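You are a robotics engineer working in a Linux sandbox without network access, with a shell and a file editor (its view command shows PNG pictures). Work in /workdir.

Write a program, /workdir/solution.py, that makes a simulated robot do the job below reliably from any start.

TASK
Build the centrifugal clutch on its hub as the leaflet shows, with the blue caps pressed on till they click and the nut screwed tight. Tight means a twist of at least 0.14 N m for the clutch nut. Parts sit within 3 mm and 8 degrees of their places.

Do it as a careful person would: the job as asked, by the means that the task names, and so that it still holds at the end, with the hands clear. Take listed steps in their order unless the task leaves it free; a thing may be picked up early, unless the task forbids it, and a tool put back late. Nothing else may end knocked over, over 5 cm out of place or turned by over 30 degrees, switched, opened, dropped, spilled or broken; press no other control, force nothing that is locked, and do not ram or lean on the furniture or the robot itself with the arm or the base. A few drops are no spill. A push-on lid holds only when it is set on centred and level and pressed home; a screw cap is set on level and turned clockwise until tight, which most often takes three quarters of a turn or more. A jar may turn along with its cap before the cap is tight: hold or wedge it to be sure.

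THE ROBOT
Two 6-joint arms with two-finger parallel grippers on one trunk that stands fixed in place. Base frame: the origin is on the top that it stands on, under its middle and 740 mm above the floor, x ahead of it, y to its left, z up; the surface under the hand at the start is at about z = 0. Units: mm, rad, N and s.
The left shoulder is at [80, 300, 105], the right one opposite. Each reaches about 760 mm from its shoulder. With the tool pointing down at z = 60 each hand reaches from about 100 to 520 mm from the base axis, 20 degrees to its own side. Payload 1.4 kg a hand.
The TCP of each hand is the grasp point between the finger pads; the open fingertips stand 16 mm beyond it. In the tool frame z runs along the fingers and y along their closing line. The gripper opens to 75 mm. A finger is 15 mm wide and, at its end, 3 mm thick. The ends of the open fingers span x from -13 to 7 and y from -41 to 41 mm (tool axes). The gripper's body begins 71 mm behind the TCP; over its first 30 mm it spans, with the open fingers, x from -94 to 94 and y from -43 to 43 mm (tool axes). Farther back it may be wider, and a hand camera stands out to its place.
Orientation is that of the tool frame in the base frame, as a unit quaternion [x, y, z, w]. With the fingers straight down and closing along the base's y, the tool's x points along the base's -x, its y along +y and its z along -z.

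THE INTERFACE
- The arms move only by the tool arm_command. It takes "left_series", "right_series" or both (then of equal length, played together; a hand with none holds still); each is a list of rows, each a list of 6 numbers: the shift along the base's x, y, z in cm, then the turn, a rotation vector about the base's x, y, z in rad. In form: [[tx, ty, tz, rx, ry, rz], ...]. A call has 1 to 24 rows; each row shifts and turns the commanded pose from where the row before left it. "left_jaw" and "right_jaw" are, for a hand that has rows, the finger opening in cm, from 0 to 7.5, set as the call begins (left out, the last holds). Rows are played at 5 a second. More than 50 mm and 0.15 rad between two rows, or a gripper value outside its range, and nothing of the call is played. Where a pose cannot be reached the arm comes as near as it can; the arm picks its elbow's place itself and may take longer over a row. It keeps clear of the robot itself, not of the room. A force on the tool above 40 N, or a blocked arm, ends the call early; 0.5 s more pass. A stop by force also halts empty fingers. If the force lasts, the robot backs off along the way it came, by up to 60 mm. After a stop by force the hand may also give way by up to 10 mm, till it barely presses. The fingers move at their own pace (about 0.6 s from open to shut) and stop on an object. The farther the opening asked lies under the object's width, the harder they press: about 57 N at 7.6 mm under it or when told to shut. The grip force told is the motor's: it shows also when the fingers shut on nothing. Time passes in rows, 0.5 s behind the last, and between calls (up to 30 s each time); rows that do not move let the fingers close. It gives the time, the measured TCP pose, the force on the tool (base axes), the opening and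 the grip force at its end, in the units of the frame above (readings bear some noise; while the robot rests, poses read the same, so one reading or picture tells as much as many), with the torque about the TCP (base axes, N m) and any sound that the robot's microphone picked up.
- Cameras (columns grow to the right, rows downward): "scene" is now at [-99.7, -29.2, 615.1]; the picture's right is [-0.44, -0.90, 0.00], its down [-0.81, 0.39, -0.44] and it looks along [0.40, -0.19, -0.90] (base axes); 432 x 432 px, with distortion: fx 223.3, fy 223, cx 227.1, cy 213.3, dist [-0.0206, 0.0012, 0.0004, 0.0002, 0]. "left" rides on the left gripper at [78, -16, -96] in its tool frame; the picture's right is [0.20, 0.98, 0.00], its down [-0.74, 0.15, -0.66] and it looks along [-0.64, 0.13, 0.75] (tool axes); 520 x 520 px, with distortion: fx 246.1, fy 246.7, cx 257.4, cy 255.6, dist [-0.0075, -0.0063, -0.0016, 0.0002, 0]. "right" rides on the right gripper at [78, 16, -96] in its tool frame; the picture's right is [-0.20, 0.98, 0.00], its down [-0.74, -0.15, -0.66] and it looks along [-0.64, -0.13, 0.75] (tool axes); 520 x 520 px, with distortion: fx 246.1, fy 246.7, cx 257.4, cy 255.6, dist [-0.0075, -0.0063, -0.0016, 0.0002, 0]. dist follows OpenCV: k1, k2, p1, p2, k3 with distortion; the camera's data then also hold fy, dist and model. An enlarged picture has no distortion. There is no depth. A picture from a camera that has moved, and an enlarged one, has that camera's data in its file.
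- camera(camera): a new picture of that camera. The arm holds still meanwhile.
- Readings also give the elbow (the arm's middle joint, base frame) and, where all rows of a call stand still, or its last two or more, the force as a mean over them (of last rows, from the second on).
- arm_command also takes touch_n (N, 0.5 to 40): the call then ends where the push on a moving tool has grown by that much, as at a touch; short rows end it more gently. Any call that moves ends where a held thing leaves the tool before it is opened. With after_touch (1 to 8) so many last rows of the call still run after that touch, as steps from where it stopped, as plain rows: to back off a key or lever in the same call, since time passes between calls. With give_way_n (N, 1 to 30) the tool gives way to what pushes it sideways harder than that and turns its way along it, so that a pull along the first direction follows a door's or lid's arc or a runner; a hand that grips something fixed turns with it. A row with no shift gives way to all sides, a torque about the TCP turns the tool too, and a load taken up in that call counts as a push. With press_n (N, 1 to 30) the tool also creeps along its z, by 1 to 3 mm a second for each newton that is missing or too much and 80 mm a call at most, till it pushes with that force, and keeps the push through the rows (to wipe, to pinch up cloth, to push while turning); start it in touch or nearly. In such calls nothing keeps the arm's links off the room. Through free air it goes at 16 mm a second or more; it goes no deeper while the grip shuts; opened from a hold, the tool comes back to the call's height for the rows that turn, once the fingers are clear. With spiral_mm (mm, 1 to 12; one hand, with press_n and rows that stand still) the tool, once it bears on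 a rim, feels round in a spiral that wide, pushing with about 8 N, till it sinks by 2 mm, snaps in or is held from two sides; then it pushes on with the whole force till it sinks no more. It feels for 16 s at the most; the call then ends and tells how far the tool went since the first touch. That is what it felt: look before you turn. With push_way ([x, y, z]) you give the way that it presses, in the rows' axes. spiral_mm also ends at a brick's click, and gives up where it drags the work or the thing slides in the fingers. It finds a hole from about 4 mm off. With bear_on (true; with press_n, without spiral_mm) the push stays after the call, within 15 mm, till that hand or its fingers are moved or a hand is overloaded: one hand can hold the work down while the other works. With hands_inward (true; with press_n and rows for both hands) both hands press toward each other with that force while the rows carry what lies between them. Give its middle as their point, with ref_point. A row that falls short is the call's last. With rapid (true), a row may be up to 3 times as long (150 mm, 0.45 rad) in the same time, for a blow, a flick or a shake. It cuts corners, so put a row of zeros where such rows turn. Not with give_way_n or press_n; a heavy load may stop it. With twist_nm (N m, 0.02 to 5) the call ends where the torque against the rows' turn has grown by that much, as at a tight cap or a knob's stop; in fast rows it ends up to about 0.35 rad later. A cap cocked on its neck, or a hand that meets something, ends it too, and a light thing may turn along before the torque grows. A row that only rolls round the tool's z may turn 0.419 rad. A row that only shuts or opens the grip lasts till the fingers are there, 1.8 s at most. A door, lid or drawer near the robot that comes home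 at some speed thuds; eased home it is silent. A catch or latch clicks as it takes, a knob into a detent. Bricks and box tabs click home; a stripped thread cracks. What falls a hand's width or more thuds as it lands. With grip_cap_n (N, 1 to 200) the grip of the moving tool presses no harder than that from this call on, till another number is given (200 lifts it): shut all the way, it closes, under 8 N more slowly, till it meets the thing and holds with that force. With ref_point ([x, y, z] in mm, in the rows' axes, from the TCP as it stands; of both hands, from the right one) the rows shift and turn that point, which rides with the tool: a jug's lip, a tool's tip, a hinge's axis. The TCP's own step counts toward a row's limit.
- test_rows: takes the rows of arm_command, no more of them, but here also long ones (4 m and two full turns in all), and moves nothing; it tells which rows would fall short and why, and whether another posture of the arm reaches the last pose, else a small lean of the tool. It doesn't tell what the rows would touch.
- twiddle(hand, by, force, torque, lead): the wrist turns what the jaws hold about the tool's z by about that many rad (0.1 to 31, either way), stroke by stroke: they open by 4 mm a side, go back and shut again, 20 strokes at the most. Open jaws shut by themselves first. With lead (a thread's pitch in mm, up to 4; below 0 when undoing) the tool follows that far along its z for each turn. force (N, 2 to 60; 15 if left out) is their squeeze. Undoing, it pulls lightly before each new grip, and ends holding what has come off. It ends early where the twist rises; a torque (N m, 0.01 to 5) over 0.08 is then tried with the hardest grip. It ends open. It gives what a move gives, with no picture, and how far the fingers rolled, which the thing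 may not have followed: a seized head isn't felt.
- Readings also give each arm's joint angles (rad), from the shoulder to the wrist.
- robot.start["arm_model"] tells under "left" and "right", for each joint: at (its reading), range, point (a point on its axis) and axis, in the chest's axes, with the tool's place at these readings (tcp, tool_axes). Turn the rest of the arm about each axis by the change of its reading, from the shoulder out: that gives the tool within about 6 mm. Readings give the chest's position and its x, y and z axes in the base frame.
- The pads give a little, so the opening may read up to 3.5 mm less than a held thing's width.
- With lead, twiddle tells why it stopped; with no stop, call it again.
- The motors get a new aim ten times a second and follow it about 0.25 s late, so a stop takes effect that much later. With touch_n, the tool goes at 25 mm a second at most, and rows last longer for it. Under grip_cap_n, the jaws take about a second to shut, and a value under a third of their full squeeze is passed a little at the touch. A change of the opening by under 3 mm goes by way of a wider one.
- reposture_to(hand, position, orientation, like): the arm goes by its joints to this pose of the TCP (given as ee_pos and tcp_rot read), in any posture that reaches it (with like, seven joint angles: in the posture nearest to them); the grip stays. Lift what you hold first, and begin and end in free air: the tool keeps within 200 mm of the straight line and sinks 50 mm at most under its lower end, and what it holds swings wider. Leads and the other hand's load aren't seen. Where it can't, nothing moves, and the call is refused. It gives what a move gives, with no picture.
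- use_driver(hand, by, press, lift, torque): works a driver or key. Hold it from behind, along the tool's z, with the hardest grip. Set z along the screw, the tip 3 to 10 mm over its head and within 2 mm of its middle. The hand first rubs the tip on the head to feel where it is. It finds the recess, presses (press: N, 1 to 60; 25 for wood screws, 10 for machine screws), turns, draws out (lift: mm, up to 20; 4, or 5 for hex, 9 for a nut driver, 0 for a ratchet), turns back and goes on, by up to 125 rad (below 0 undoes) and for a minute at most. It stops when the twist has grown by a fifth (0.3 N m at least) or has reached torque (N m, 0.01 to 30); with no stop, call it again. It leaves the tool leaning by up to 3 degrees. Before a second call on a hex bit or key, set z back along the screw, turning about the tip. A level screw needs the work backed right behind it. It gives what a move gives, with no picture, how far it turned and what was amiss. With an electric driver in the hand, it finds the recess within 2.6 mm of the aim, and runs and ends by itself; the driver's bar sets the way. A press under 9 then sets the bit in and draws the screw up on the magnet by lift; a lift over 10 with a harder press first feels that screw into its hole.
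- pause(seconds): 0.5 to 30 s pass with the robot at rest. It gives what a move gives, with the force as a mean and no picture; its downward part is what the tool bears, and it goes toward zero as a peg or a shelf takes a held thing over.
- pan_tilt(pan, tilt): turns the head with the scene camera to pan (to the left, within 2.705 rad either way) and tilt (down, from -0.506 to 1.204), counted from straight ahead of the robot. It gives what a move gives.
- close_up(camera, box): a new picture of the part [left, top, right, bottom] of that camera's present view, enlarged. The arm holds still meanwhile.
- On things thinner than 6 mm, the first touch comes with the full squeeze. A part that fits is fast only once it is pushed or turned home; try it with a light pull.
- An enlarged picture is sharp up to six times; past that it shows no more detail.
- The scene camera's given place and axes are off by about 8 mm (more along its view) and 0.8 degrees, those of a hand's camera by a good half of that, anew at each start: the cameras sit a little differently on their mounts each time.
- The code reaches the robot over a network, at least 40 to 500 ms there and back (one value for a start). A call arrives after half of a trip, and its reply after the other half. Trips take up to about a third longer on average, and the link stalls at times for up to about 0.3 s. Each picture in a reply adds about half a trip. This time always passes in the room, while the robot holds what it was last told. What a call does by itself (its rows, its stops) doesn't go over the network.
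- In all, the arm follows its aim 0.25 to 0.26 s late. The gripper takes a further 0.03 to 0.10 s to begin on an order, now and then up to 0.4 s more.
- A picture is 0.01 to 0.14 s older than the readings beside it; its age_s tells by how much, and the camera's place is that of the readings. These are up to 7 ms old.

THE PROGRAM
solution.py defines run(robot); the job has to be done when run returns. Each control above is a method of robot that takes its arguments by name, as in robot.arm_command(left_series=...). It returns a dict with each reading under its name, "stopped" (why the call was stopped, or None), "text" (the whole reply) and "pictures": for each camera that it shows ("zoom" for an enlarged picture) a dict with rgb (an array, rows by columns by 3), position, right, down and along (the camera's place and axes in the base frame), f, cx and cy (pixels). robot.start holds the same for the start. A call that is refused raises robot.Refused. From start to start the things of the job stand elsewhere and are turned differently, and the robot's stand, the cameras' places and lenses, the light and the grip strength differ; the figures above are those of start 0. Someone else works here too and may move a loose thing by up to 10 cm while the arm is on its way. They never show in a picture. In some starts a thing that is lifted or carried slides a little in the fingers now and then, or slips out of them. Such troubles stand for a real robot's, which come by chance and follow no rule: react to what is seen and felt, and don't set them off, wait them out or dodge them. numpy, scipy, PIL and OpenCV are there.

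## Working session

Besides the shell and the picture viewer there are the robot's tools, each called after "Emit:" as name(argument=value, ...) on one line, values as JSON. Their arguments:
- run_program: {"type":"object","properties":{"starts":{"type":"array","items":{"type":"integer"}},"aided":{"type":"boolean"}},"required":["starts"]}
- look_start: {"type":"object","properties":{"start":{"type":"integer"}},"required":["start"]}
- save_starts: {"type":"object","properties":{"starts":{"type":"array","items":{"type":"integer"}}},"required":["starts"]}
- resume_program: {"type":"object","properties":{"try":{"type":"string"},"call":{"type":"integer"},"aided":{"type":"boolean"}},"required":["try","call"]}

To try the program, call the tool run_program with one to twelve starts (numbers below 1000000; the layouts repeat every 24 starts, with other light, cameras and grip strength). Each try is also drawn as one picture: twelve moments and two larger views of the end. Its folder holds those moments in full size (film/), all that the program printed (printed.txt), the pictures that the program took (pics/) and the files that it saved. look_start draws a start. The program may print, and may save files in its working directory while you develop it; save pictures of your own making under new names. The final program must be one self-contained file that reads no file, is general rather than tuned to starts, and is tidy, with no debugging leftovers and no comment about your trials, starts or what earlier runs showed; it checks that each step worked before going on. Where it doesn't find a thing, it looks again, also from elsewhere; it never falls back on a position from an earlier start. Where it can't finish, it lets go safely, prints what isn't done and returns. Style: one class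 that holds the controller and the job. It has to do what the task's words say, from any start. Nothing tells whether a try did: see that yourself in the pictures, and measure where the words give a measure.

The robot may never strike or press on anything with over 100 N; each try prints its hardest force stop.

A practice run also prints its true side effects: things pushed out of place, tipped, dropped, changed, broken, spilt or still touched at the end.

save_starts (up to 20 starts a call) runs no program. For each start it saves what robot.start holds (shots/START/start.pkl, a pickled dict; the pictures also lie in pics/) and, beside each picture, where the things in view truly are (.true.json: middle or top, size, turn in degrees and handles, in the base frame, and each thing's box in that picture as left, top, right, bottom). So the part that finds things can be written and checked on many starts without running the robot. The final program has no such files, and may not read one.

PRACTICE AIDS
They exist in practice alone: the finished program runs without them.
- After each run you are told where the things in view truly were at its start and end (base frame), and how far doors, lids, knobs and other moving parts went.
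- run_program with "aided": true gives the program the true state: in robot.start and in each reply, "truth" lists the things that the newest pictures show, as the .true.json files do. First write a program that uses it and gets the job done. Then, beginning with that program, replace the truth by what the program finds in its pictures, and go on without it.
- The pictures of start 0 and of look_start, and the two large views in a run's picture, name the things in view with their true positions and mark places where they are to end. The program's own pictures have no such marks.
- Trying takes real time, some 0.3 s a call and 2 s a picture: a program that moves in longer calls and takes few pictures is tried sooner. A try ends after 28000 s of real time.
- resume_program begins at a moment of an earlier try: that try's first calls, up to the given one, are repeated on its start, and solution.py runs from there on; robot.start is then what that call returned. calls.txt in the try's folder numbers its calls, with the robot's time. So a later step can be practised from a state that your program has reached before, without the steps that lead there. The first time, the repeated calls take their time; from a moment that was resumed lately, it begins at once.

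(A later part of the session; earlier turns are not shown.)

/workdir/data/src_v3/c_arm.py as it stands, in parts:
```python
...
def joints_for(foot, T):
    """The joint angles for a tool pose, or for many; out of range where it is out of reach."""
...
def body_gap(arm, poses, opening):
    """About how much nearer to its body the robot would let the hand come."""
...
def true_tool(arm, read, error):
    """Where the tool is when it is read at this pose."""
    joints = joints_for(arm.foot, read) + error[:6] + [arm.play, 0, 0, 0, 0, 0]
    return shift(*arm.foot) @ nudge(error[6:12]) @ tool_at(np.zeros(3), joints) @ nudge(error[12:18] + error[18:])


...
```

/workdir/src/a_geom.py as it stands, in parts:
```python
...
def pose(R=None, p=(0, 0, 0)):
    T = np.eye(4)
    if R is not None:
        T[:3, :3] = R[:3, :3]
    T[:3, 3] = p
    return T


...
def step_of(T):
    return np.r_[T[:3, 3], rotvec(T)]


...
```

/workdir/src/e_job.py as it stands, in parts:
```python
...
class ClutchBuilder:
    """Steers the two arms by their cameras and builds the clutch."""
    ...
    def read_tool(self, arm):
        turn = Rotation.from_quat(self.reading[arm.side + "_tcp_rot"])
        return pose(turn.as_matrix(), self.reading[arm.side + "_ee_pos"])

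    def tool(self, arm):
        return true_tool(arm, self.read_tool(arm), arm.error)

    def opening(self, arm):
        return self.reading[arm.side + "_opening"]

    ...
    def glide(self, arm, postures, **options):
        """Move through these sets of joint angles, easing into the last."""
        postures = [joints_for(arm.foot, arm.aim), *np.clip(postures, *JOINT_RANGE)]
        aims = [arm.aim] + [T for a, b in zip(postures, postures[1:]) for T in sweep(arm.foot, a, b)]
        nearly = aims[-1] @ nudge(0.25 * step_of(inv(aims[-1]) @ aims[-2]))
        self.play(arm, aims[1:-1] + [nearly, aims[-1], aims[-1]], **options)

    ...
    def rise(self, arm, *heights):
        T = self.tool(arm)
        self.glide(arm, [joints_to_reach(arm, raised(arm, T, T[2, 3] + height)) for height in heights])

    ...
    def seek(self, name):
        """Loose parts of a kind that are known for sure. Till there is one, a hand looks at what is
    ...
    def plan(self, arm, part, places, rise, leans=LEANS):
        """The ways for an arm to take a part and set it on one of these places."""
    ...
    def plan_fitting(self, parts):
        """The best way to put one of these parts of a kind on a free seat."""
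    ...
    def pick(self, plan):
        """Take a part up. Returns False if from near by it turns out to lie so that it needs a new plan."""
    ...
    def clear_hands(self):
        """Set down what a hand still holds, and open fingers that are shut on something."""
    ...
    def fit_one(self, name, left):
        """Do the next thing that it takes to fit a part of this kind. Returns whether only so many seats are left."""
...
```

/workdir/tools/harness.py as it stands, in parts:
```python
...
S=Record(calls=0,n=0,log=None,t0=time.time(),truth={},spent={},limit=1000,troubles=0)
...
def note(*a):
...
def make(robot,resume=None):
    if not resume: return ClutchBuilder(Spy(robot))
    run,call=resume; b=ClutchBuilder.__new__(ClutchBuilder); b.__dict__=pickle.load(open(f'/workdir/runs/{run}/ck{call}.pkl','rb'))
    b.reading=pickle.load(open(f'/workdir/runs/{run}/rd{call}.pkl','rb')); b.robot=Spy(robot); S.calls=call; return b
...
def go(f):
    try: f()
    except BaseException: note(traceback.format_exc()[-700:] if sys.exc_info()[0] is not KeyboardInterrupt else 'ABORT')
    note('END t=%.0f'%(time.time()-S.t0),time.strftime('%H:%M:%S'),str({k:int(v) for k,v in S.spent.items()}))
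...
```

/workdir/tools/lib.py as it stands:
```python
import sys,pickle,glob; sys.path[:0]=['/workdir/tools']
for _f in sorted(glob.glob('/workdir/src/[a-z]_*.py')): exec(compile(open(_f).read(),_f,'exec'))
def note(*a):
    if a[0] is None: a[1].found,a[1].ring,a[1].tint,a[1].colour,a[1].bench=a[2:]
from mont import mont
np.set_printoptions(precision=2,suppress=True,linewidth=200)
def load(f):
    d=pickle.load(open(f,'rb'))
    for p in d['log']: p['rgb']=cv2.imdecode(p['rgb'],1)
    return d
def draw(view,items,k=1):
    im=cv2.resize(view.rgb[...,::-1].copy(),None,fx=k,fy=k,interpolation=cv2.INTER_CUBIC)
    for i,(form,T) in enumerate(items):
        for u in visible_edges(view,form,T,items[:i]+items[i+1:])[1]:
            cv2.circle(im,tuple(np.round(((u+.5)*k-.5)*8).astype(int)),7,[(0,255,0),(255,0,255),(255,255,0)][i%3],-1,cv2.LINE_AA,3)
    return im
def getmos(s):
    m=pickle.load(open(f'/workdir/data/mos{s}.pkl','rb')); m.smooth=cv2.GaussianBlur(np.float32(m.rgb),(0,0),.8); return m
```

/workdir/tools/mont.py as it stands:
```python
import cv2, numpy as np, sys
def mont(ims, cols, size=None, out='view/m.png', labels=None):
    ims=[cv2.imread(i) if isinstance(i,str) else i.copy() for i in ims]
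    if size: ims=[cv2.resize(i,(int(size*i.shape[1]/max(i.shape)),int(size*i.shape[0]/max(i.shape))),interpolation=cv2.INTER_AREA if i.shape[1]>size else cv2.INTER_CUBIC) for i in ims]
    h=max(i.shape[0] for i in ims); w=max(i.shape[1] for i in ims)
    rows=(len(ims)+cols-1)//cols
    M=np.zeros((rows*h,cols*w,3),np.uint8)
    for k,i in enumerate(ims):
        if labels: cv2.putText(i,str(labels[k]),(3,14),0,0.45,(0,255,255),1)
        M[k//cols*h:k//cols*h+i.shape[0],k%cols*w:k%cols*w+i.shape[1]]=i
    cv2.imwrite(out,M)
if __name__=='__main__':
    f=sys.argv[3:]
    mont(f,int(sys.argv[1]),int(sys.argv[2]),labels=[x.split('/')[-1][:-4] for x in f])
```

```bash
cd /workdir; python3 - <<'E'
import sys,pickle; sys.path.insert(0,'tools')
from lib import *
np.set_printoptions(precision=3,suppress=True,linewidth=160)
ck=pickle.load(open('runs/042_start34/ck173.pkl','rb')); rd=pickle.load(open('runs/042_start34/rd173.pkl','rb'))
a=ck['arms'][1]
T=pose(Rotation.from_quat(rd['right_tcp_rot']).as_matrix(),rd['right_ee_pos'])
print(step_of(inv(a.aim)@T)/UNITS[6:12]); print(rd['right_joint angles'],joints_for(a.foot,T))
f=open('runs/043_start34/log.pkl','rb')
c,kw,r=pickle.load(f)
A=a.aim.copy()
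for row in kw['right_series']:
    A=pose(rot(np.array(row[3:]))@A[:3,:3],A[:3,3]+10*np.array(row[:3])); print(joints_for(a.foot,A),A[:3,3])
T=pose(Rotation.from_quat(r['right_tcp_rot']).as_matrix(),r['right_ee_pos']); print(joints_for(a.foot,T),T[:3,3])
E
```

```text
[ 1.497  0.635 -0.998 -0.026 -0.362  0.035]
[0.522, 0.291, 0.0, 1.595, 1.157, 1.52, 0.023] [ 0.521  0.291  1.595  1.156 -0.051  0.022]
[ 0.52   0.288  1.514  1.24  -0.051  0.021] [ 339.204 -129.132  117.252]
[ 0.541  0.334  1.441  1.261 -0.05  -0.087] [ 349.333 -120.72   119.924]
[ 0.563  0.38   1.368  1.281 -0.049 -0.196] [ 359.329 -111.683  122.142]
[ 0.584  0.426  1.296  1.302 -0.048 -0.305] [ 369.111 -101.992  123.923]
[ 0.605  0.472  1.223  1.322 -0.047 -0.414] [378.587 -91.63  125.282]
[ 0.626  0.518  1.15   1.343 -0.046 -0.522] [387.663 -80.587 126.234]
[ 0.648  0.564  1.077  1.363 -0.045 -0.631] [396.24  -68.87  126.793]
[ 0.669  0.61   1.004  1.383 -0.043 -0.74 ] [404.22  -56.493 126.973]
[ 0.69   0.656  0.932  1.404 -0.042 -0.849] [411.499 -43.486 126.786]
[ 0.711  0.702  0.859  1.424 -0.041 -0.957] [417.98  -29.89  126.245]
[ 0.733  0.748  0.786  1.445 -0.04  -1.066] [423.566 -15.76  125.36 ]
[ 0.754  0.794  0.713  1.465 -0.039 -1.175] [428.164  -1.16  124.141]
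[ 0.775  0.841  0.64   1.486 -0.038 -1.284] [431.689  13.831 122.596]
[ 0.796  0.887  0.568  1.506 -0.037 -1.392] [434.063  29.124 120.733]
[ 0.796  0.884  0.694  1.417 -0.041 -1.393] [433.967  29.591  90.327]
[ 0.794  0.952  0.656  1.439 -0.047 -1.395] [433.835  29.862  67.176]
[ 0.794  0.977  0.639  1.448 -0.049 -1.395] [433.791  29.952  59.459]
[ 0.794  0.977  0.639  1.448 -0.049 -1.395] [433.791  29.952  59.459]
[ 0.792  0.965  0.637  1.384 -0.059 -1.393] [444.7  42.1  66.8]
```

```bash
cd /workdir; python3 - <<'E'
import sys,pickle; sys.path.insert(0,'tools')
f=open('runs/043_start34/log.pkl','rb')
for i in range(3):
    c,kw,r=pickle.load(f); print(c,[l for l in r['text'].split('\n') if not l.startswith(('left','chest','head'))])
E
cat runs/043_start34/calls.txt | tail -7; ls runs/043_start34/film
```

```text
174 ['clock: 175.8', 'right_ee_pos: [444.7, 42.1, 66.8]', 'right_tcp_rot: [0.886, -0.457, -0.005, -0.083]', 'right_ft_force: [-4.1, -4.4, -1.6]', 'right_torque: [0.3, -0.32, -0.01]', 'right_opening: 17.4', 'right_grip_force: 0.1', 'right_joint angles: [0.792, 0.965, 0.0, 0.637, 1.384, 1.513, -1.393]', 'right_elbow: [227.0, -131.1, 255.0]', "right joints allow a turn about the tool's z of: [0.175, -0.524]"]
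175 ['clock: 177.1', 'right_ee_pos: [444.7, 42.1, 66.9]', 'right_tcp_rot: [0.886, -0.457, -0.005, -0.083]', 'right_ft_force: [-3.6, -4.5, -2.7]', 'right_mean force: [-3.66, -3.52, -2.48]', 'right_torque: [0.34, -0.33, -0.01]', 'right_opening: 17.4', 'right_grip_force: 0.0', 'right_joint angles: [0.792, 0.965, 0.0, 0.637, 1.384, 1.513, -1.393]', 'right_elbow: [227.0, -131.1, 255.0]', "right joints allow a turn about the tool's z of: [0.175, -0.524]"]
176 ['clock: 178.3', 'right_ee_pos: [444.7, 42.2, 66.9]', 'right_tcp_rot: [0.886, -0.457, -0.005, -0.083]', 'right_ft_force: [-3.8, -3.1, -2.2]', 'right_mean force: [-3.5, -3.2, -2.4]', 'right_torque: [0.31, -0.32, -0.03]', 'right_opening: 17.4', 'right_grip_force: 0.1', 'right_joint angles: [0.792, 0.965, 0.0, 0.635, 1.384, 1.513, -1.393]', 'right_elbow: [227.0, -131.1, 255.0]', "right joints allow a turn about the tool's z of: [0.175, -0.524]"]
173 171.2 s close_up
174 171.7 s test_rows
175 175.8 s arm_command
176 175.9 s test_rows
177 177.1 s arm_command
178 177.1 s test_rows
179 178.3 s arm_command
00_0s.png
01_13s.png
02_35s.png
03_45s.png
04_56s.png
05_67s.png
06_88s.png
07_104s.png
08_122s.png
09_137s.png
10_162s.png
11_178s.png
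```

View /workdir/runs/043_start34/film.png

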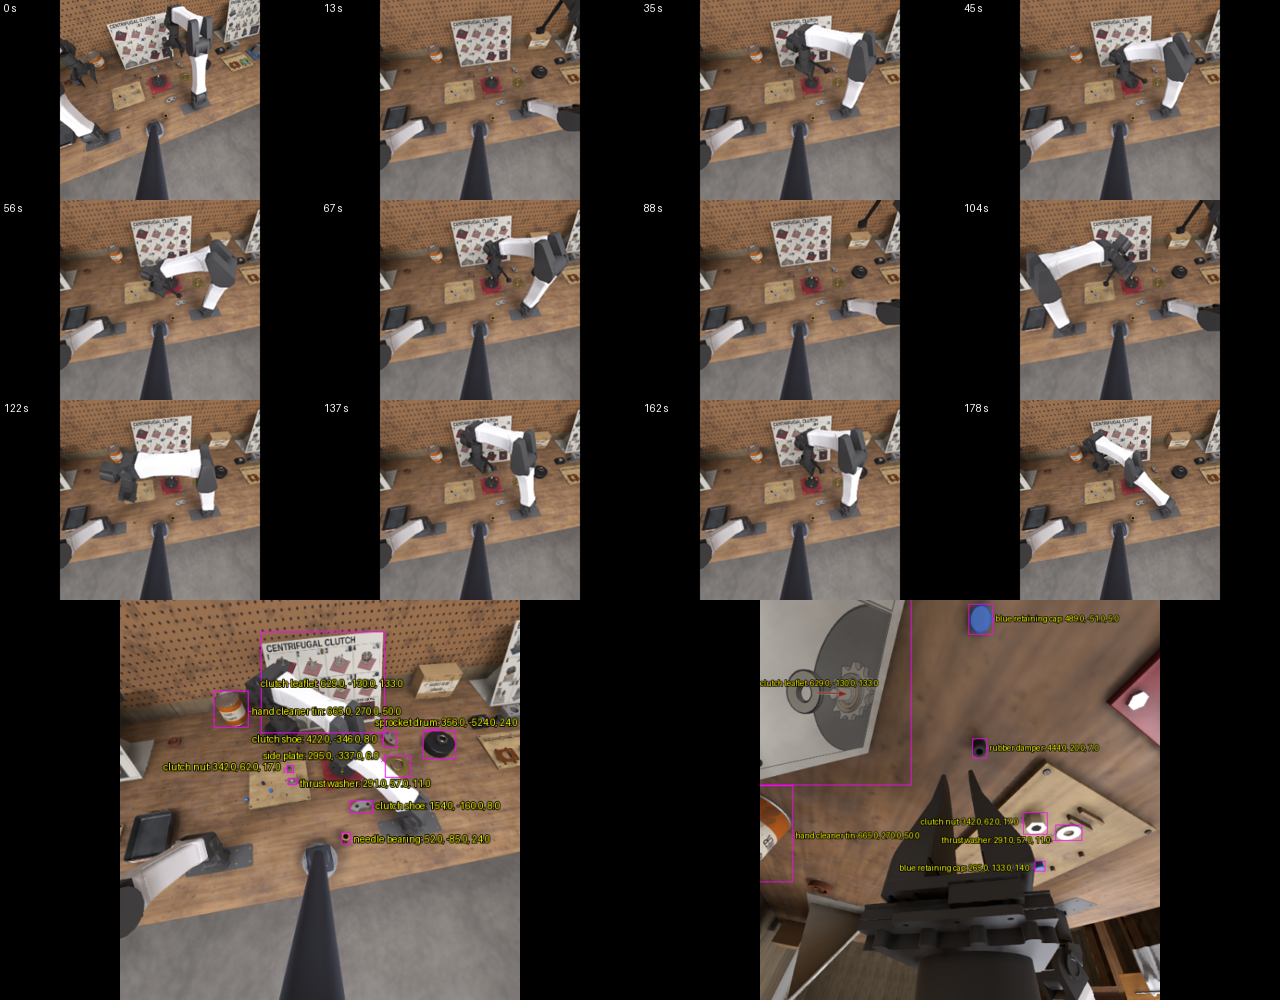

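```bash
cd /workdir; cat > solution.py <<'E'
import sys; sys.path.insert(0,'/workdir/tools')
from harness import *
def run(robot):
    b=make(robot,('042_start34',173))
    def f():
        a=b.arms[1]; note(str(np.round(a.error/UNITS,1)))
        b.rise(a,30)
        def to(q):
            b.glide(a,[np.array(q)]); r=b.reading
            note(str(q),str(np.round(a.joints-q,3)),r['right_ft_force'],str(r['right_torque']))
        for j6 in (0,-1.39,1.39):
            for j4 in (1.2,1.35,1.45,1.52):
                to([0.79,0.8,0.64,j4,0,j6])
        for j4 in (1.2,1.35,1.45,1.52):
            to([0.79,0.2,1.2,j4,0,0])
    go(f)
E
```

```text
(no output)
```

Emit:
resume_program(try="042_start34", call=173)

```text
start 34: the program ran to its end; ended at 201 s after 17 calls; force stops 0; side effects: none; picture: runs/044_start34/film.png
truly, at the start (base frame, mm): clutch shoe middle [154.0, -160.0, 8.0], turned -44.0 degrees; bronze pivot bush middle [75.0, 149.0, 8.0], turned -144.0 degrees; clutch shoe middle [459.0, -140.0, 8.0], turned -123.0 degrees; clutch shoe middle [422.0, -346.0, 8.0], turned 49.0 degrees; side plate middle [295.0, -337.0, 6.0], turned 13.0 degrees; needle bearing middle [52.0, -85.0, 24.0], turned -8.0 degrees; sprocket drum middle [356.0, -524.0, 24.0], turned 59.0 degrees; thrust washer middle [291.0, 57.0, 11.0], turned -73.0 degrees; blue retaining cap middle [489.0, -51.0, 5.0], turned 128.0 degrees; clutch nut middle [342.0, 62.0, 17.0], turned 69.0 degrees; hand cleaner tin middle [665.0, 270.0, 50.0], turned -100.0 degrees; clutch leaflet middle [629.0, -130.0, 133.0], turned -90.0 degrees; rusty recoil spring middle [570.0, 520.0, 7.0], turned -90.0 degrees; scrap tray middle [170.0, 515.0, 14.0], turned -90.0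 degrees; gasket set carton middle [675.0, -630.0, 55.0], turned -94.0 degrees
truly, at the end (base frame, mm): bronze pivot bush middle [274.0, -120.0, 47.0], turned 42.0 degrees; rubber damper middle [346.0, -140.0, 46.0], turned -169.0 degrees; clutch shoe middle [154.0, -160.0, 8.0], turned -44.0 degrees; bronze pivot bush middle [337.0, -104.0, 47.0], turned 30.0 degrees; rubber damper middle [444.0, 20.0, 7.0], turned -47.0 degrees; clutch shoe middle [459.0, -140.0, 8.0], turned -123.0 degrees; bronze pivot bush middle [320.0, -166.0, 47.0], turned -33.0 degrees; rubber damper middle [299.0, 158.0, 16.0], turned -120.0 degrees; clutch shoe middle [422.0, -346.0, 8.0], turned 49.0 degrees; side plate middle [295.0, -337.0, 6.0], turned 13.0 degrees; needle bearing middle [52.0, -85.0, 24.0], turned -8.0 degrees; sprocket drum middle [356.0, -524.0, 24.0], turned 59.0 degrees; thrust washer middle [291.0, 57.0, 11.0], turned -73.0 degrees; blue retaining cap middle [250.0, 220.0, 7.0], turned -175.0 degrees; blue retaining cap middle [489.0, -51.0, 5.0], turned 128.0 degrees; blue retaining cap middle [265.0, 133.0, 14.0], turned 86.0 degrees
```

```bash
cd /workdir; cat runs/044_start34/trace.txt | cut -c1-300
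```

```text
173 [-0.3  0.9  0.2  3.8  1.7 -4.6 20.8  2.  -1.2 -0.1 -0.9 -0.   1.3 -0.2 -0.8 -0.   0.3 -0.3 -0.3 -0.  -0.2  0.   0.1  0. ]
175 [0.79, 0.8, 0.64, 1.2, 0, 0] [-0.01 -0.02  0.02 -0.02 -0.01  0.01] [-6.4 -6.6 -4.5] [0.05, -0.08, -0.03]
176 [0.79, 0.8, 0.64, 1.35, 0, 0] [-0.   -0.01  0.01 -0.01 -0.01  0.01] [-1.8 -1.4 -1.0] [0.02, 0.03, 0.0]
177 [0.79, 0.8, 0.64, 1.45, 0, 0] [ 0.   -0.02  0.02 -0.04 -0.    0.01] [1.7 0.9 0.3] [0.05, -0.07, 0.03]
178 [0.79, 0.8, 0.64, 1.52, 0, 0] [ 0.   -0.01  0.01 -0.1  -0.    0.01] [-3.3 -3.5 -3.2] [0.42, -0.44, 0.02]
179 [0.79, 0.8, 0.64, 1.2, 0, -1.39] [-0.    0.02 -0.04  0.03 -0.01  0.  ] [2.4 3.3 2.7] [-0.01, 0.08, -0.03]
180 [0.79, 0.8, 0.64, 1.35, 0, -1.39] [-0.    0.03 -0.08  0.04 -0.01  0.  ] [1.5 1.4 1.3] [0.0, -0.02, 0.04]
181 [0.79, 0.8, 0.64, 1.45, 0, -1.39] [-0.    0.02 -0.05 -0.06 -0.01  0.  ] [0.4 1.1 0.3] [0.34, -0.33, 0.02]
182 [0.79, 0.8, 0.64, 1.52, 0, -1.39] [-0.   -0.   -0.01 -0.11 -0.01  0.  ] [-2.8 -2.4 -3.8] [0.55, -0.5, -0.05]
183 [0.79, 0.8, 0.64, 1.2, 0, 1.39] [ 0.    0.01 -0.04  0.02  0.01  0.01] [-5.8 -6.5 -4.9] [0.07, -0.04, -0.01]
184 [0.79, 0.8, 0.64, 1.35, 0, 1.39] [ 0.    0.01 -0.03  0.02  0.01  0.01] [1.9 2.9 1.7] [0.0, -0.01, 0.02]
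185 [0.79, 0.8, 0.64, 1.45, 0, 1.39] [ 0.01  0.01 -0.01 -0.04  0.01  0.01] [-0.8 -1.1 -2.5] [0.23, -0.23, -0.03]
186 [0.79, 0.8, 0.64, 1.52, 0, 1.39] [ 0.01  0.   -0.   -0.11  0.01  0.01] [1.0 0.4 -2.2] [0.47, -0.46, 0.05]
187 [0.79, 0.2, 1.2, 1.2, 0, 0] [-0.    0.   -0.01  0.   -0.    0.01] [3.1 2.1 2.5] [-0.03, 0.05, 0.0]
188 [0.79, 0.2, 1.2, 1.35, 0, 0] [-0.   -0.   -0.01  0.01 -0.01  0.  ] [-0.6 -1.2 -1.2] [0.0, -0.02, 0.01]
189 [0.79, 0.2, 1.2, 1.45, 0, 0] [ 0.   -0.   -0.01  0.   -0.    0.  ] [0.6 0.0 0.1] [0.03, -0.04, 0.02]
190 [0.79, 0.2, 1.2, 1.52, 0, 0] [-0.   -0.   -0.01 -0.02 -0.    0.01] [1.2 0.5 0.6] [0.07, -0.06, 0.0]
190 END t=19 23:41:08 {'arm_command': 18}
```

```bash
cd /workdir; cat > tools/fake.py <<'E'
"""builder from a checkpoint with a perfect fake robot"""
import sys,pickle; sys.path.insert(0,'/workdir/tools')
import lib
from lib import *
np.set_printoptions(precision=2,suppress=True,linewidth=170)
class Fake:
    Refused=KeyError
    def __init__(s,b): s.b=b; s.cmd={a.side:a.aim.copy() for a in b.arms}; s.way=[]
    def arm_command(s,**kw):
        r=dict(s.b.reading); r['stopped']=None; r['text']=''
        for side in s.cmd:
            A=s.cmd[side]
            for row in kw.get(side+'_series',[]):
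                A=pose(rot(np.array(row[3:]))@A[:3,:3],A[:3,3]+10*np.array(row[:3])); s.way.append((side,A))
            s.cmd[side]=A; r[side+'_ee_pos']=A[:3,3]; r[side+'_tcp_rot']=Rotation.from_matrix(A[:3,:3]).as_quat()
        return r
    def close_up(s,**kw): raise StopIteration
def fake(run,call):
    b=ClutchBuilder.__new__(ClutchBuilder); b.__dict__=pickle.load(open(f'/workdir/runs/{run}/ck{call}.pkl','rb'))
    b.reading=pickle.load(open(f'/workdir/runs/{run}/rd{call}.pkl','rb')); b.robot=Fake(b); return b
def showway(b):
    for side,A in b.robot.way:
        a=[x for x in b.arms if x.side==side][0]
        print(side[0],A[:3,3].round(0),joints_for(a.foot,A),joints_for(a.foot,true_tool(a,A,a.error)),'%.0f'%body_gap(a,A,b.opening(a)))
E
python3 - <<'E'
import sys; sys.path.insert(0,'tools')
from fake import *
b=fake('042_start34',173); a=b.arms[1]
f=open('runs/044_start34/log.pkl','rb')
for i in range(17):
    c,kw,r=pickle.load(f); b.reading=r; print(c,joints_for(a.foot,b.read_tool(a)),joints_for(a.foot,b.tool(a)),r['right_joint angles'][4],r['right_torque'])
for run,call in(('042_start45',595),('042_start43',631)):
    b=fake(run,call); plan=b.plan_fitting(b.seek('washer')); print(plan.arm.error[:9]/UNITS[:9])
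    try: b.pick(plan)
    except StopIteration: pass
    showway(b)
E
```

```text
174 [ 0.52  0.28  1.49  1.27 -0.05  0.03] [ 0.5   0.36  1.39  1.37 -0.01 -0.07] 1.271 [0.01, 0.0, 0.03]
175 [ 0.79  0.78  0.66  1.18 -0.01  0.01] [ 0.76  1.01  0.24  1.45  0.03 -0.1 ] 1.183 [0.05, -0.08, -0.03]
176 [ 0.79  0.79  0.65  1.34 -0.01  0.01] [ 0.76  1.01  0.24  1.61  0.03 -0.1 ] 1.34 [0.02, 0.03, 0.0]
177 [ 0.79  0.78  0.66  1.41 -0.    0.01] [ 0.76  1.01  0.24  1.68  0.04 -0.1 ] 1.412 [0.05, -0.07, 0.03]
178 [ 0.79  0.79  0.65  1.42 -0.    0.  ] [ 0.76  1.01  0.24  1.68  0.04 -0.1 ] 1.415 [0.42, -0.44, 0.02]
179 [ 0.79  0.82  0.59  1.23 -0.01 -1.39] [ 0.76  1.02  0.24  1.46  0.03 -1.5 ] 1.227 [-0.01, 0.08, -0.03]
180 [ 0.79  0.83  0.56  1.39 -0.01 -1.39] [ 0.76  1.02  0.24  1.61  0.03 -1.5 ] 1.382 [0.0, -0.02, 0.04]
181 [ 0.79  0.82  0.59  1.39 -0.01 -1.39] [ 0.76  1.02  0.24  1.63  0.03 -1.5 ] 1.396 [0.34, -0.33, 0.02]
182 [ 0.79  0.8   0.63  1.41 -0.01 -1.39] [ 0.76  1.02  0.24  1.66  0.03 -1.5 ] 1.41 [0.55, -0.5, -0.05]
183 [0.79 0.81 0.6  1.22 0.01 1.4 ] [0.77 1.01 0.24 1.46 0.04 1.28] 1.223 [0.07, -0.04, -0.01]
184 [0.79 0.81 0.62 1.37 0.01 1.4 ] [0.77 1.02 0.24 1.61 0.04 1.29] 1.367 [0.0, -0.01, 0.02]
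185 [0.8  0.81 0.63 1.41 0.01 1.4 ] [0.77 1.02 0.24 1.66 0.04 1.29] 1.405 [0.23, -0.23, -0.03]
186 [0.8  0.8  0.64 1.41 0.01 1.4 ] [0.77 1.02 0.24 1.67 0.04 1.29] 1.414 [0.47, -0.46, 0.05]
187 [ 0.79  0.2   1.19  1.2  -0.    0.01] [ 0.76  0.28  1.11  1.29  0.03 -0.11] 1.201 [-0.03, 0.05, 0.0]
188 [ 0.79  0.2   1.19  1.35 -0.    0.  ] [ 0.75  0.28  1.1   1.45  0.03 -0.11] 1.354 [0.0, -0.02, 0.01]
189 [ 0.79  0.2   1.19  1.45 -0.    0.  ] [ 0.76  0.28  1.1   1.54  0.03 -0.11] 1.449 [0.03, -0.04, 0.02]
190 [ 0.79  0.2   1.19  1.5  -0.    0.01] [ 0.75  0.28  1.1   1.59  0.03 -0.11] 1.501 [0.07, -0.06, 0.0]
[ 0.01  0.76  0.13 -3.19  0.47 -1.18 -4.72 -9.94  1.35]
r [ 316. -136.  133.] [ 0.62 -0.06  1.86  1.    0.24  0.63] [ 0.61 -0.1   1.89  0.96  0.25  0.6 ] 174
r [ 316. -127.  136.] [ 0.63 -0.02  1.8   1.03  0.2   0.52] [ 0.62 -0.06  1.83  0.99  0.22  0.49] 172
r [ 316. -118.  139.] [0.65 0.02 1.74 1.06 0.17 0.41] [ 0.64 -0.02  1.78  1.01  0.18  0.38] 171
r [ 317. -109.  141.] [0.67 0.06 1.69 1.09 0.13 0.31] [0.66 0.02 1.72 1.04 0.15 0.27] 172
r [318. -99. 144.] [0.69 0.11 1.63 1.12 0.1  0.2 ] [0.68 0.06 1.67 1.07 0.12 0.16] 174
r [319. -89. 145.] [0.7  0.15 1.57 1.14 0.06 0.09] [0.7  0.1  1.62 1.09 0.08 0.05] 178
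r [320. -79. 147.] [ 0.72  0.19  1.52  1.17  0.03 -0.02] [ 0.71  0.15  1.56  1.12  0.05 -0.05] 183
r [321. -69. 148.] [ 0.74  0.23  1.46  1.2  -0.01 -0.13] [ 0.73  0.19  1.51  1.15  0.01 -0.16] 190
r [322. -58. 149.] [ 0.76  0.28  1.4   1.23 -0.04 -0.24] [ 0.75  0.23  1.45  1.17 -0.02 -0.27] 199
r [322. -47. 149.] [ 0.77  0.32  1.35  1.26 -0.08 -0.35] [ 0.77  0.27  1.4   1.2  -0.06 -0.38] 209
r [323. -35. 148.] [ 0.79  0.36  1.29  1.28 -0.11 -0.45] [ 0.78  0.31  1.35  1.22 -0.09 -0.49] 221
r [323. -23. 148.] [ 0.81  0.4   1.23  1.31 -0.15 -0.56] [ 0.8   0.35  1.29  1.25 -0.13 -0.6 ] 234
r [323. -10. 147.] [ 0.82  0.44  1.18  1.34 -0.18 -0.67] [ 0.82  0.39  1.24  1.27 -0.16 -0.7 ] 248
r [322.   3. 145.] [ 0.84  0.49  1.12  1.37 -0.22 -0.78] [ 0.84  0.43  1.19  1.3  -0.2  -0.81] 254
r [320.  16. 143.] [ 0.86  0.53  1.06  1.4  -0.26 -0.89] [ 0.85  0.47  1.14  1.32 -0.23 -0.92] 252
r [318.  30. 141.] [ 0.88  0.57  1.01  1.42 -0.29 -1.  ] [ 0.87  0.51  1.09  1.35 -0.27 -1.03] 250
r [315.  44. 139.] [ 0.89  0.61  0.95  1.45 -0.33 -1.11] [ 0.89  0.55  1.04  1.37 -0.3  -1.14] 242
r [312.  58. 136.] [ 0.91  0.65  0.89  1.48 -0.36 -1.21] [ 0.91  0.59  0.99  1.4  -0.34 -1.25] 233
r [311.  58. 112.] [ 0.91  0.72  0.87  1.5  -0.36 -1.21] [ 0.91  0.66  0.98  1.41 -0.34 -1.24] 223
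r [311.  58.  87.] [ 0.91  0.7   1.01  1.38 -0.36 -1.21] [ 0.91  0.64  1.1   1.3  -0.34 -1.24] 216
r [311.  59.  68.] [ 0.91  0.7   1.09  1.31 -0.36 -1.21] [ 0.91  0.64  1.18  1.22 -0.34 -1.24] 212
r [311.  59.  62.] [ 0.91  0.69  1.12  1.28 -0.36 -1.21] [ 0.91  0.64  1.2   1.2  -0.34 -1.24] 210
r [311.  59.  62.] [ 0.91  0.69  1.12  1.28 -0.36 -1.21] [ 0.91  0.64  1.2   1.2  -0.34 -1.24] 210
[  0.56   0.77  -0.09  -2.01   1.48   0.77 -19.13  10.38   0.51]
l [317. -26. 151.] [-0.94  0.4   1.25  1.15 -0.17 -0.37] [-0.96  0.31  1.36  1.09 -0.17 -0.39] 202
l [324.  -6. 148.] [-0.87  0.39  1.26  1.18 -0.14 -0.42] [-0.9   0.3   1.38  1.13 -0.14 -0.44] 210
l [329.  14. 146.] [-0.81  0.38  1.28  1.22 -0.11 -0.48] [-0.83  0.29  1.39  1.16 -0.1  -0.49] 218
l [333.  34. 144.] [-0.75  0.37  1.29  1.26 -0.08 -0.53] [-0.77  0.28  1.41  1.2  -0.07 -0.54] 226
l [335.  53. 143.] [-0.69  0.36  1.31  1.29 -0.05 -0.58] [-0.7   0.27  1.42  1.24 -0.04 -0.59] 235
l [336.  71. 143.] [-0.63  0.35  1.33  1.33 -0.02 -0.64] [-0.63  0.26  1.44  1.27 -0.   -0.64] 245
l [337.  89. 143.] [-0.56  0.34  1.34  1.37  0.01 -0.69] [-0.57  0.25  1.45  1.31  0.03 -0.69] 253
l [336. 106. 144.] [-0.5   0.33  1.36  1.4   0.04 -0.75] [-0.5   0.24  1.47  1.35  0.06 -0.74] 241
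l [335. 122. 146.] [-0.44  0.33  1.38  1.44  0.08 -0.8 ] [-0.44  0.23  1.48  1.39  0.09 -0.79] 230
l [333. 137. 148.] [-0.38  0.32  1.39  1.48  0.11 -0.85] [-0.37  0.22  1.5   1.43  0.13 -0.84] 219
l [331. 151. 150.] [-0.32  0.31  1.41  1.51  0.14 -0.91] [-0.3   0.22  1.51  1.47  0.16 -0.89] 209
l [331. 151. 121.] [-0.32  0.36  1.46  1.47  0.12 -0.91] [-0.31  0.28  1.56  1.42  0.15 -0.9 ] 206
l [330. 151.  91.] [-0.32  0.37  1.57  1.35  0.12 -0.92] [-0.31  0.29  1.67  1.3   0.15 -0.9 ] 205
l [330. 151.  68.] [-0.32  0.39  1.64  1.27  0.12 -0.92] [-0.31  0.3   1.74  1.22  0.15 -0.9 ] 205
l [330. 151.  61.] [-0.32  0.39  1.66  1.24  0.12 -0.92] [-0.31  0.31  1.76  1.19  0.15 -0.9 ] 204
l [330. 151.  61.] [-0.32  0.39  1.66  1.24  0.12 -0.92] [-0.31  0.31  1.76  1.19  0.15 -0.9 ] 204
```

```bash
cd /workdir; sed -n '593,601p' runs/042_start45/calls.txt;  sed -n '534,538p;630,637p' runs/042_start43/calls.txt; cat > solution.py <<'E'
import sys; sys.path.insert(0,'/workdir/tools')
from harness import *
def run(robot):
    b=make(robot,('042_start43',525))
    def f():
        try: b.fit_one('drum',0)
        except RuntimeError as e: note(e); note(S.last['text'])
        try: b.clear_hands()
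        except RuntimeError as e: note(e); note(S.last['text'])
    go(f)
E
```

```text
593 845.1 s arm_command
594 845.5 s close_up
595 846.1 s close_up
596 851.6 s arm_command
597 852.6 s arm_command
598 853.9 s arm_command
599 855.8 s arm_command
600 860.9 s arm_command
601 861.2 s camera
534 685.9 s close_up
535 691.7 s arm_command
536 694.6 s arm_command
537 696.4 s arm_command
538 699.3 s arm_command
630 802.2 s close_up
631 802.6 s close_up
632 806.2 s arm_command
633 807.0 s arm_command
634 808.1 s arm_command
635 809.9 s arm_command
636 814.0 s arm_command
637 814.2 s camera
```

Emit:
resume_program(try="042_start43", call=525)

```text
start 43: the program ran to its end; ended at 698 s after 14 calls; force stops 0; side effects: cl drum is still touched; picture: runs/045_start43/film.png
truly, at the start (base frame, mm): clutch shoe middle [362.0, -195.0, 8.0], turned 87.0 degrees; clutch shoe middle [416.0, -323.0, 8.0], turned -62.0 degrees; bronze pivot bush middle [416.0, 293.0, 8.0], turned 138.0 degrees; clutch shoe middle [174.0, -54.0, 8.0], turned 68.0 degrees; side plate middle [259.0, -238.0, 6.0], turned 171.0 degrees; needle bearing middle [76.0, 106.0, 24.0], turned -53.0 degrees; sprocket drum middle [207.0, -409.0, 24.0], turned -108.0 degrees; thrust washer middle [326.0, 145.0, 15.0], turned -57.0 degrees; blue retaining cap middle [321.0, 203.0, 14.0], turned 152.0 degrees; blue retaining cap middle [424.0, 126.0, 5.0], turned -107.0 degrees; clutch nut middle [440.0, -64.0, 8.0], turned -133.0 degrees; hand cleaner tin middle [665.0, 370.0, 50.0], turned -100.0 degrees; clutch leaflet middle [617.0, -18.0, 133.0], turned -88.0 degrees; gasket set carton middle [675.0, -530.0, 55.0], turned -94.0 degrees; cylinder head middle [445.0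, -655.0, 12.0], turned -90.0 degrees; rusty recoil spring middle [570.0, 620.0, 7.0], turned -90.0 degrees
truly, at the end (base frame, mm): clutch shoe middle [336.0, -49.0, 47.0], turned -90.0 degrees; bronze pivot bush middle [337.0, -4.0, 47.0], turned 93.0 degrees; clutch shoe middle [280.0, -43.0, 47.0], turned 151.0 degrees; side plate middle [310.0, -30.0, 61.0], turned 150.0 degrees; sprocket drum middle [272.0, -34.0, 161.0], turned 85.0 degrees; thrust washer middle [326.0, 145.0, 15.0], turned -57.0 degrees; blue retaining cap middle [319.0, -67.0, 64.0], turned 96.0 degrees; blue retaining cap middle [274.0, -20.0, 63.0], turned -102.0 degrees; clutch nut middle [440.0, -64.0, 8.0], turned -133.0 degrees; clutch leaflet middle [617.0, -18.0, 133.0], turned -88.0 degrees
```

```bash
cd /workdir; cat runs/045_start43/trace.txt | grep -v -E "^(left|chest|head)" | cut -c1-300
```

```text
525 PLAN drum 1.54 1.54
527 lag [-0.7 0.9 -3.9 0.5 -0.1 -0.4]
528 sight 5.3 0.78 0.82 [2.1 0.7 -0.4 0.6 -0.4 -0.2]
530 sight 1.8 0.79 0.91 [0.1 0.3 0.4 0.3 0.1 -0.1]
533 pick drum [-0.4 -0.6 0.0 -0.1 0.3 0.3]
534 grip 42.20 57.70
536 load 0.78 0.89 [0.5 0.2 0.2 -0.0 0.2 0.5]
538 lag [-8.3 1.7 12.5 -2.1 -1.5 0.5]
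538 the right arm did not arrive
538 clock: 696.4
right_ee_pos: [294.8, -21.4, 155.8]
right_tcp_rot: [0.945, -0.323, 0.039, 0.0]
right_ft_force: [-0.1, 0.8, -2.8]
right_torque: [0.06, 0.05, -0.02]
right_opening: 42.2
right_grip_force: 58.0
right_joint angles: [1.025, 0.354, 0.0, 1.299, 1.471, 1.646, -1.459]
right_elbow: [118.1, -205.0, 352.9]
right joints allow a turn about the tool's z of: [0.873, -0.524]
539 lag [-39.7 -108.9 -126.9 10.1 -4.9 -54.7]
539 the right arm did not arrive
539 clock: 698.0
right_ee_pos: [261.1, -27.9, 188.3]
right_tcp_rot: [0.88, -0.471, 0.038, -0.037]
right_ft_force: [1.8, 2.5, -3.0]
right_torque: [0.04, 0.02, 0.03]
right_opening: 42.2
right_grip_force: 58.3
right_joint angles: [1.086, 0.286, 0.0, 1.253, 1.529, 1.648, -1.075]
right_elbow: [104.0, -216.1, 358.1]
right hand out of reach, approached as far as the arm can: row 4 (row 4: joint 4 at its end (1 is at the shoulder); short by 8.0 mm and 0.07 rad)
right joints allow a turn about the tool's z of: [0.175, -0.873]
539 END t=451 23:49:44 {'arm_command': 18, 'close_up': 2}
```

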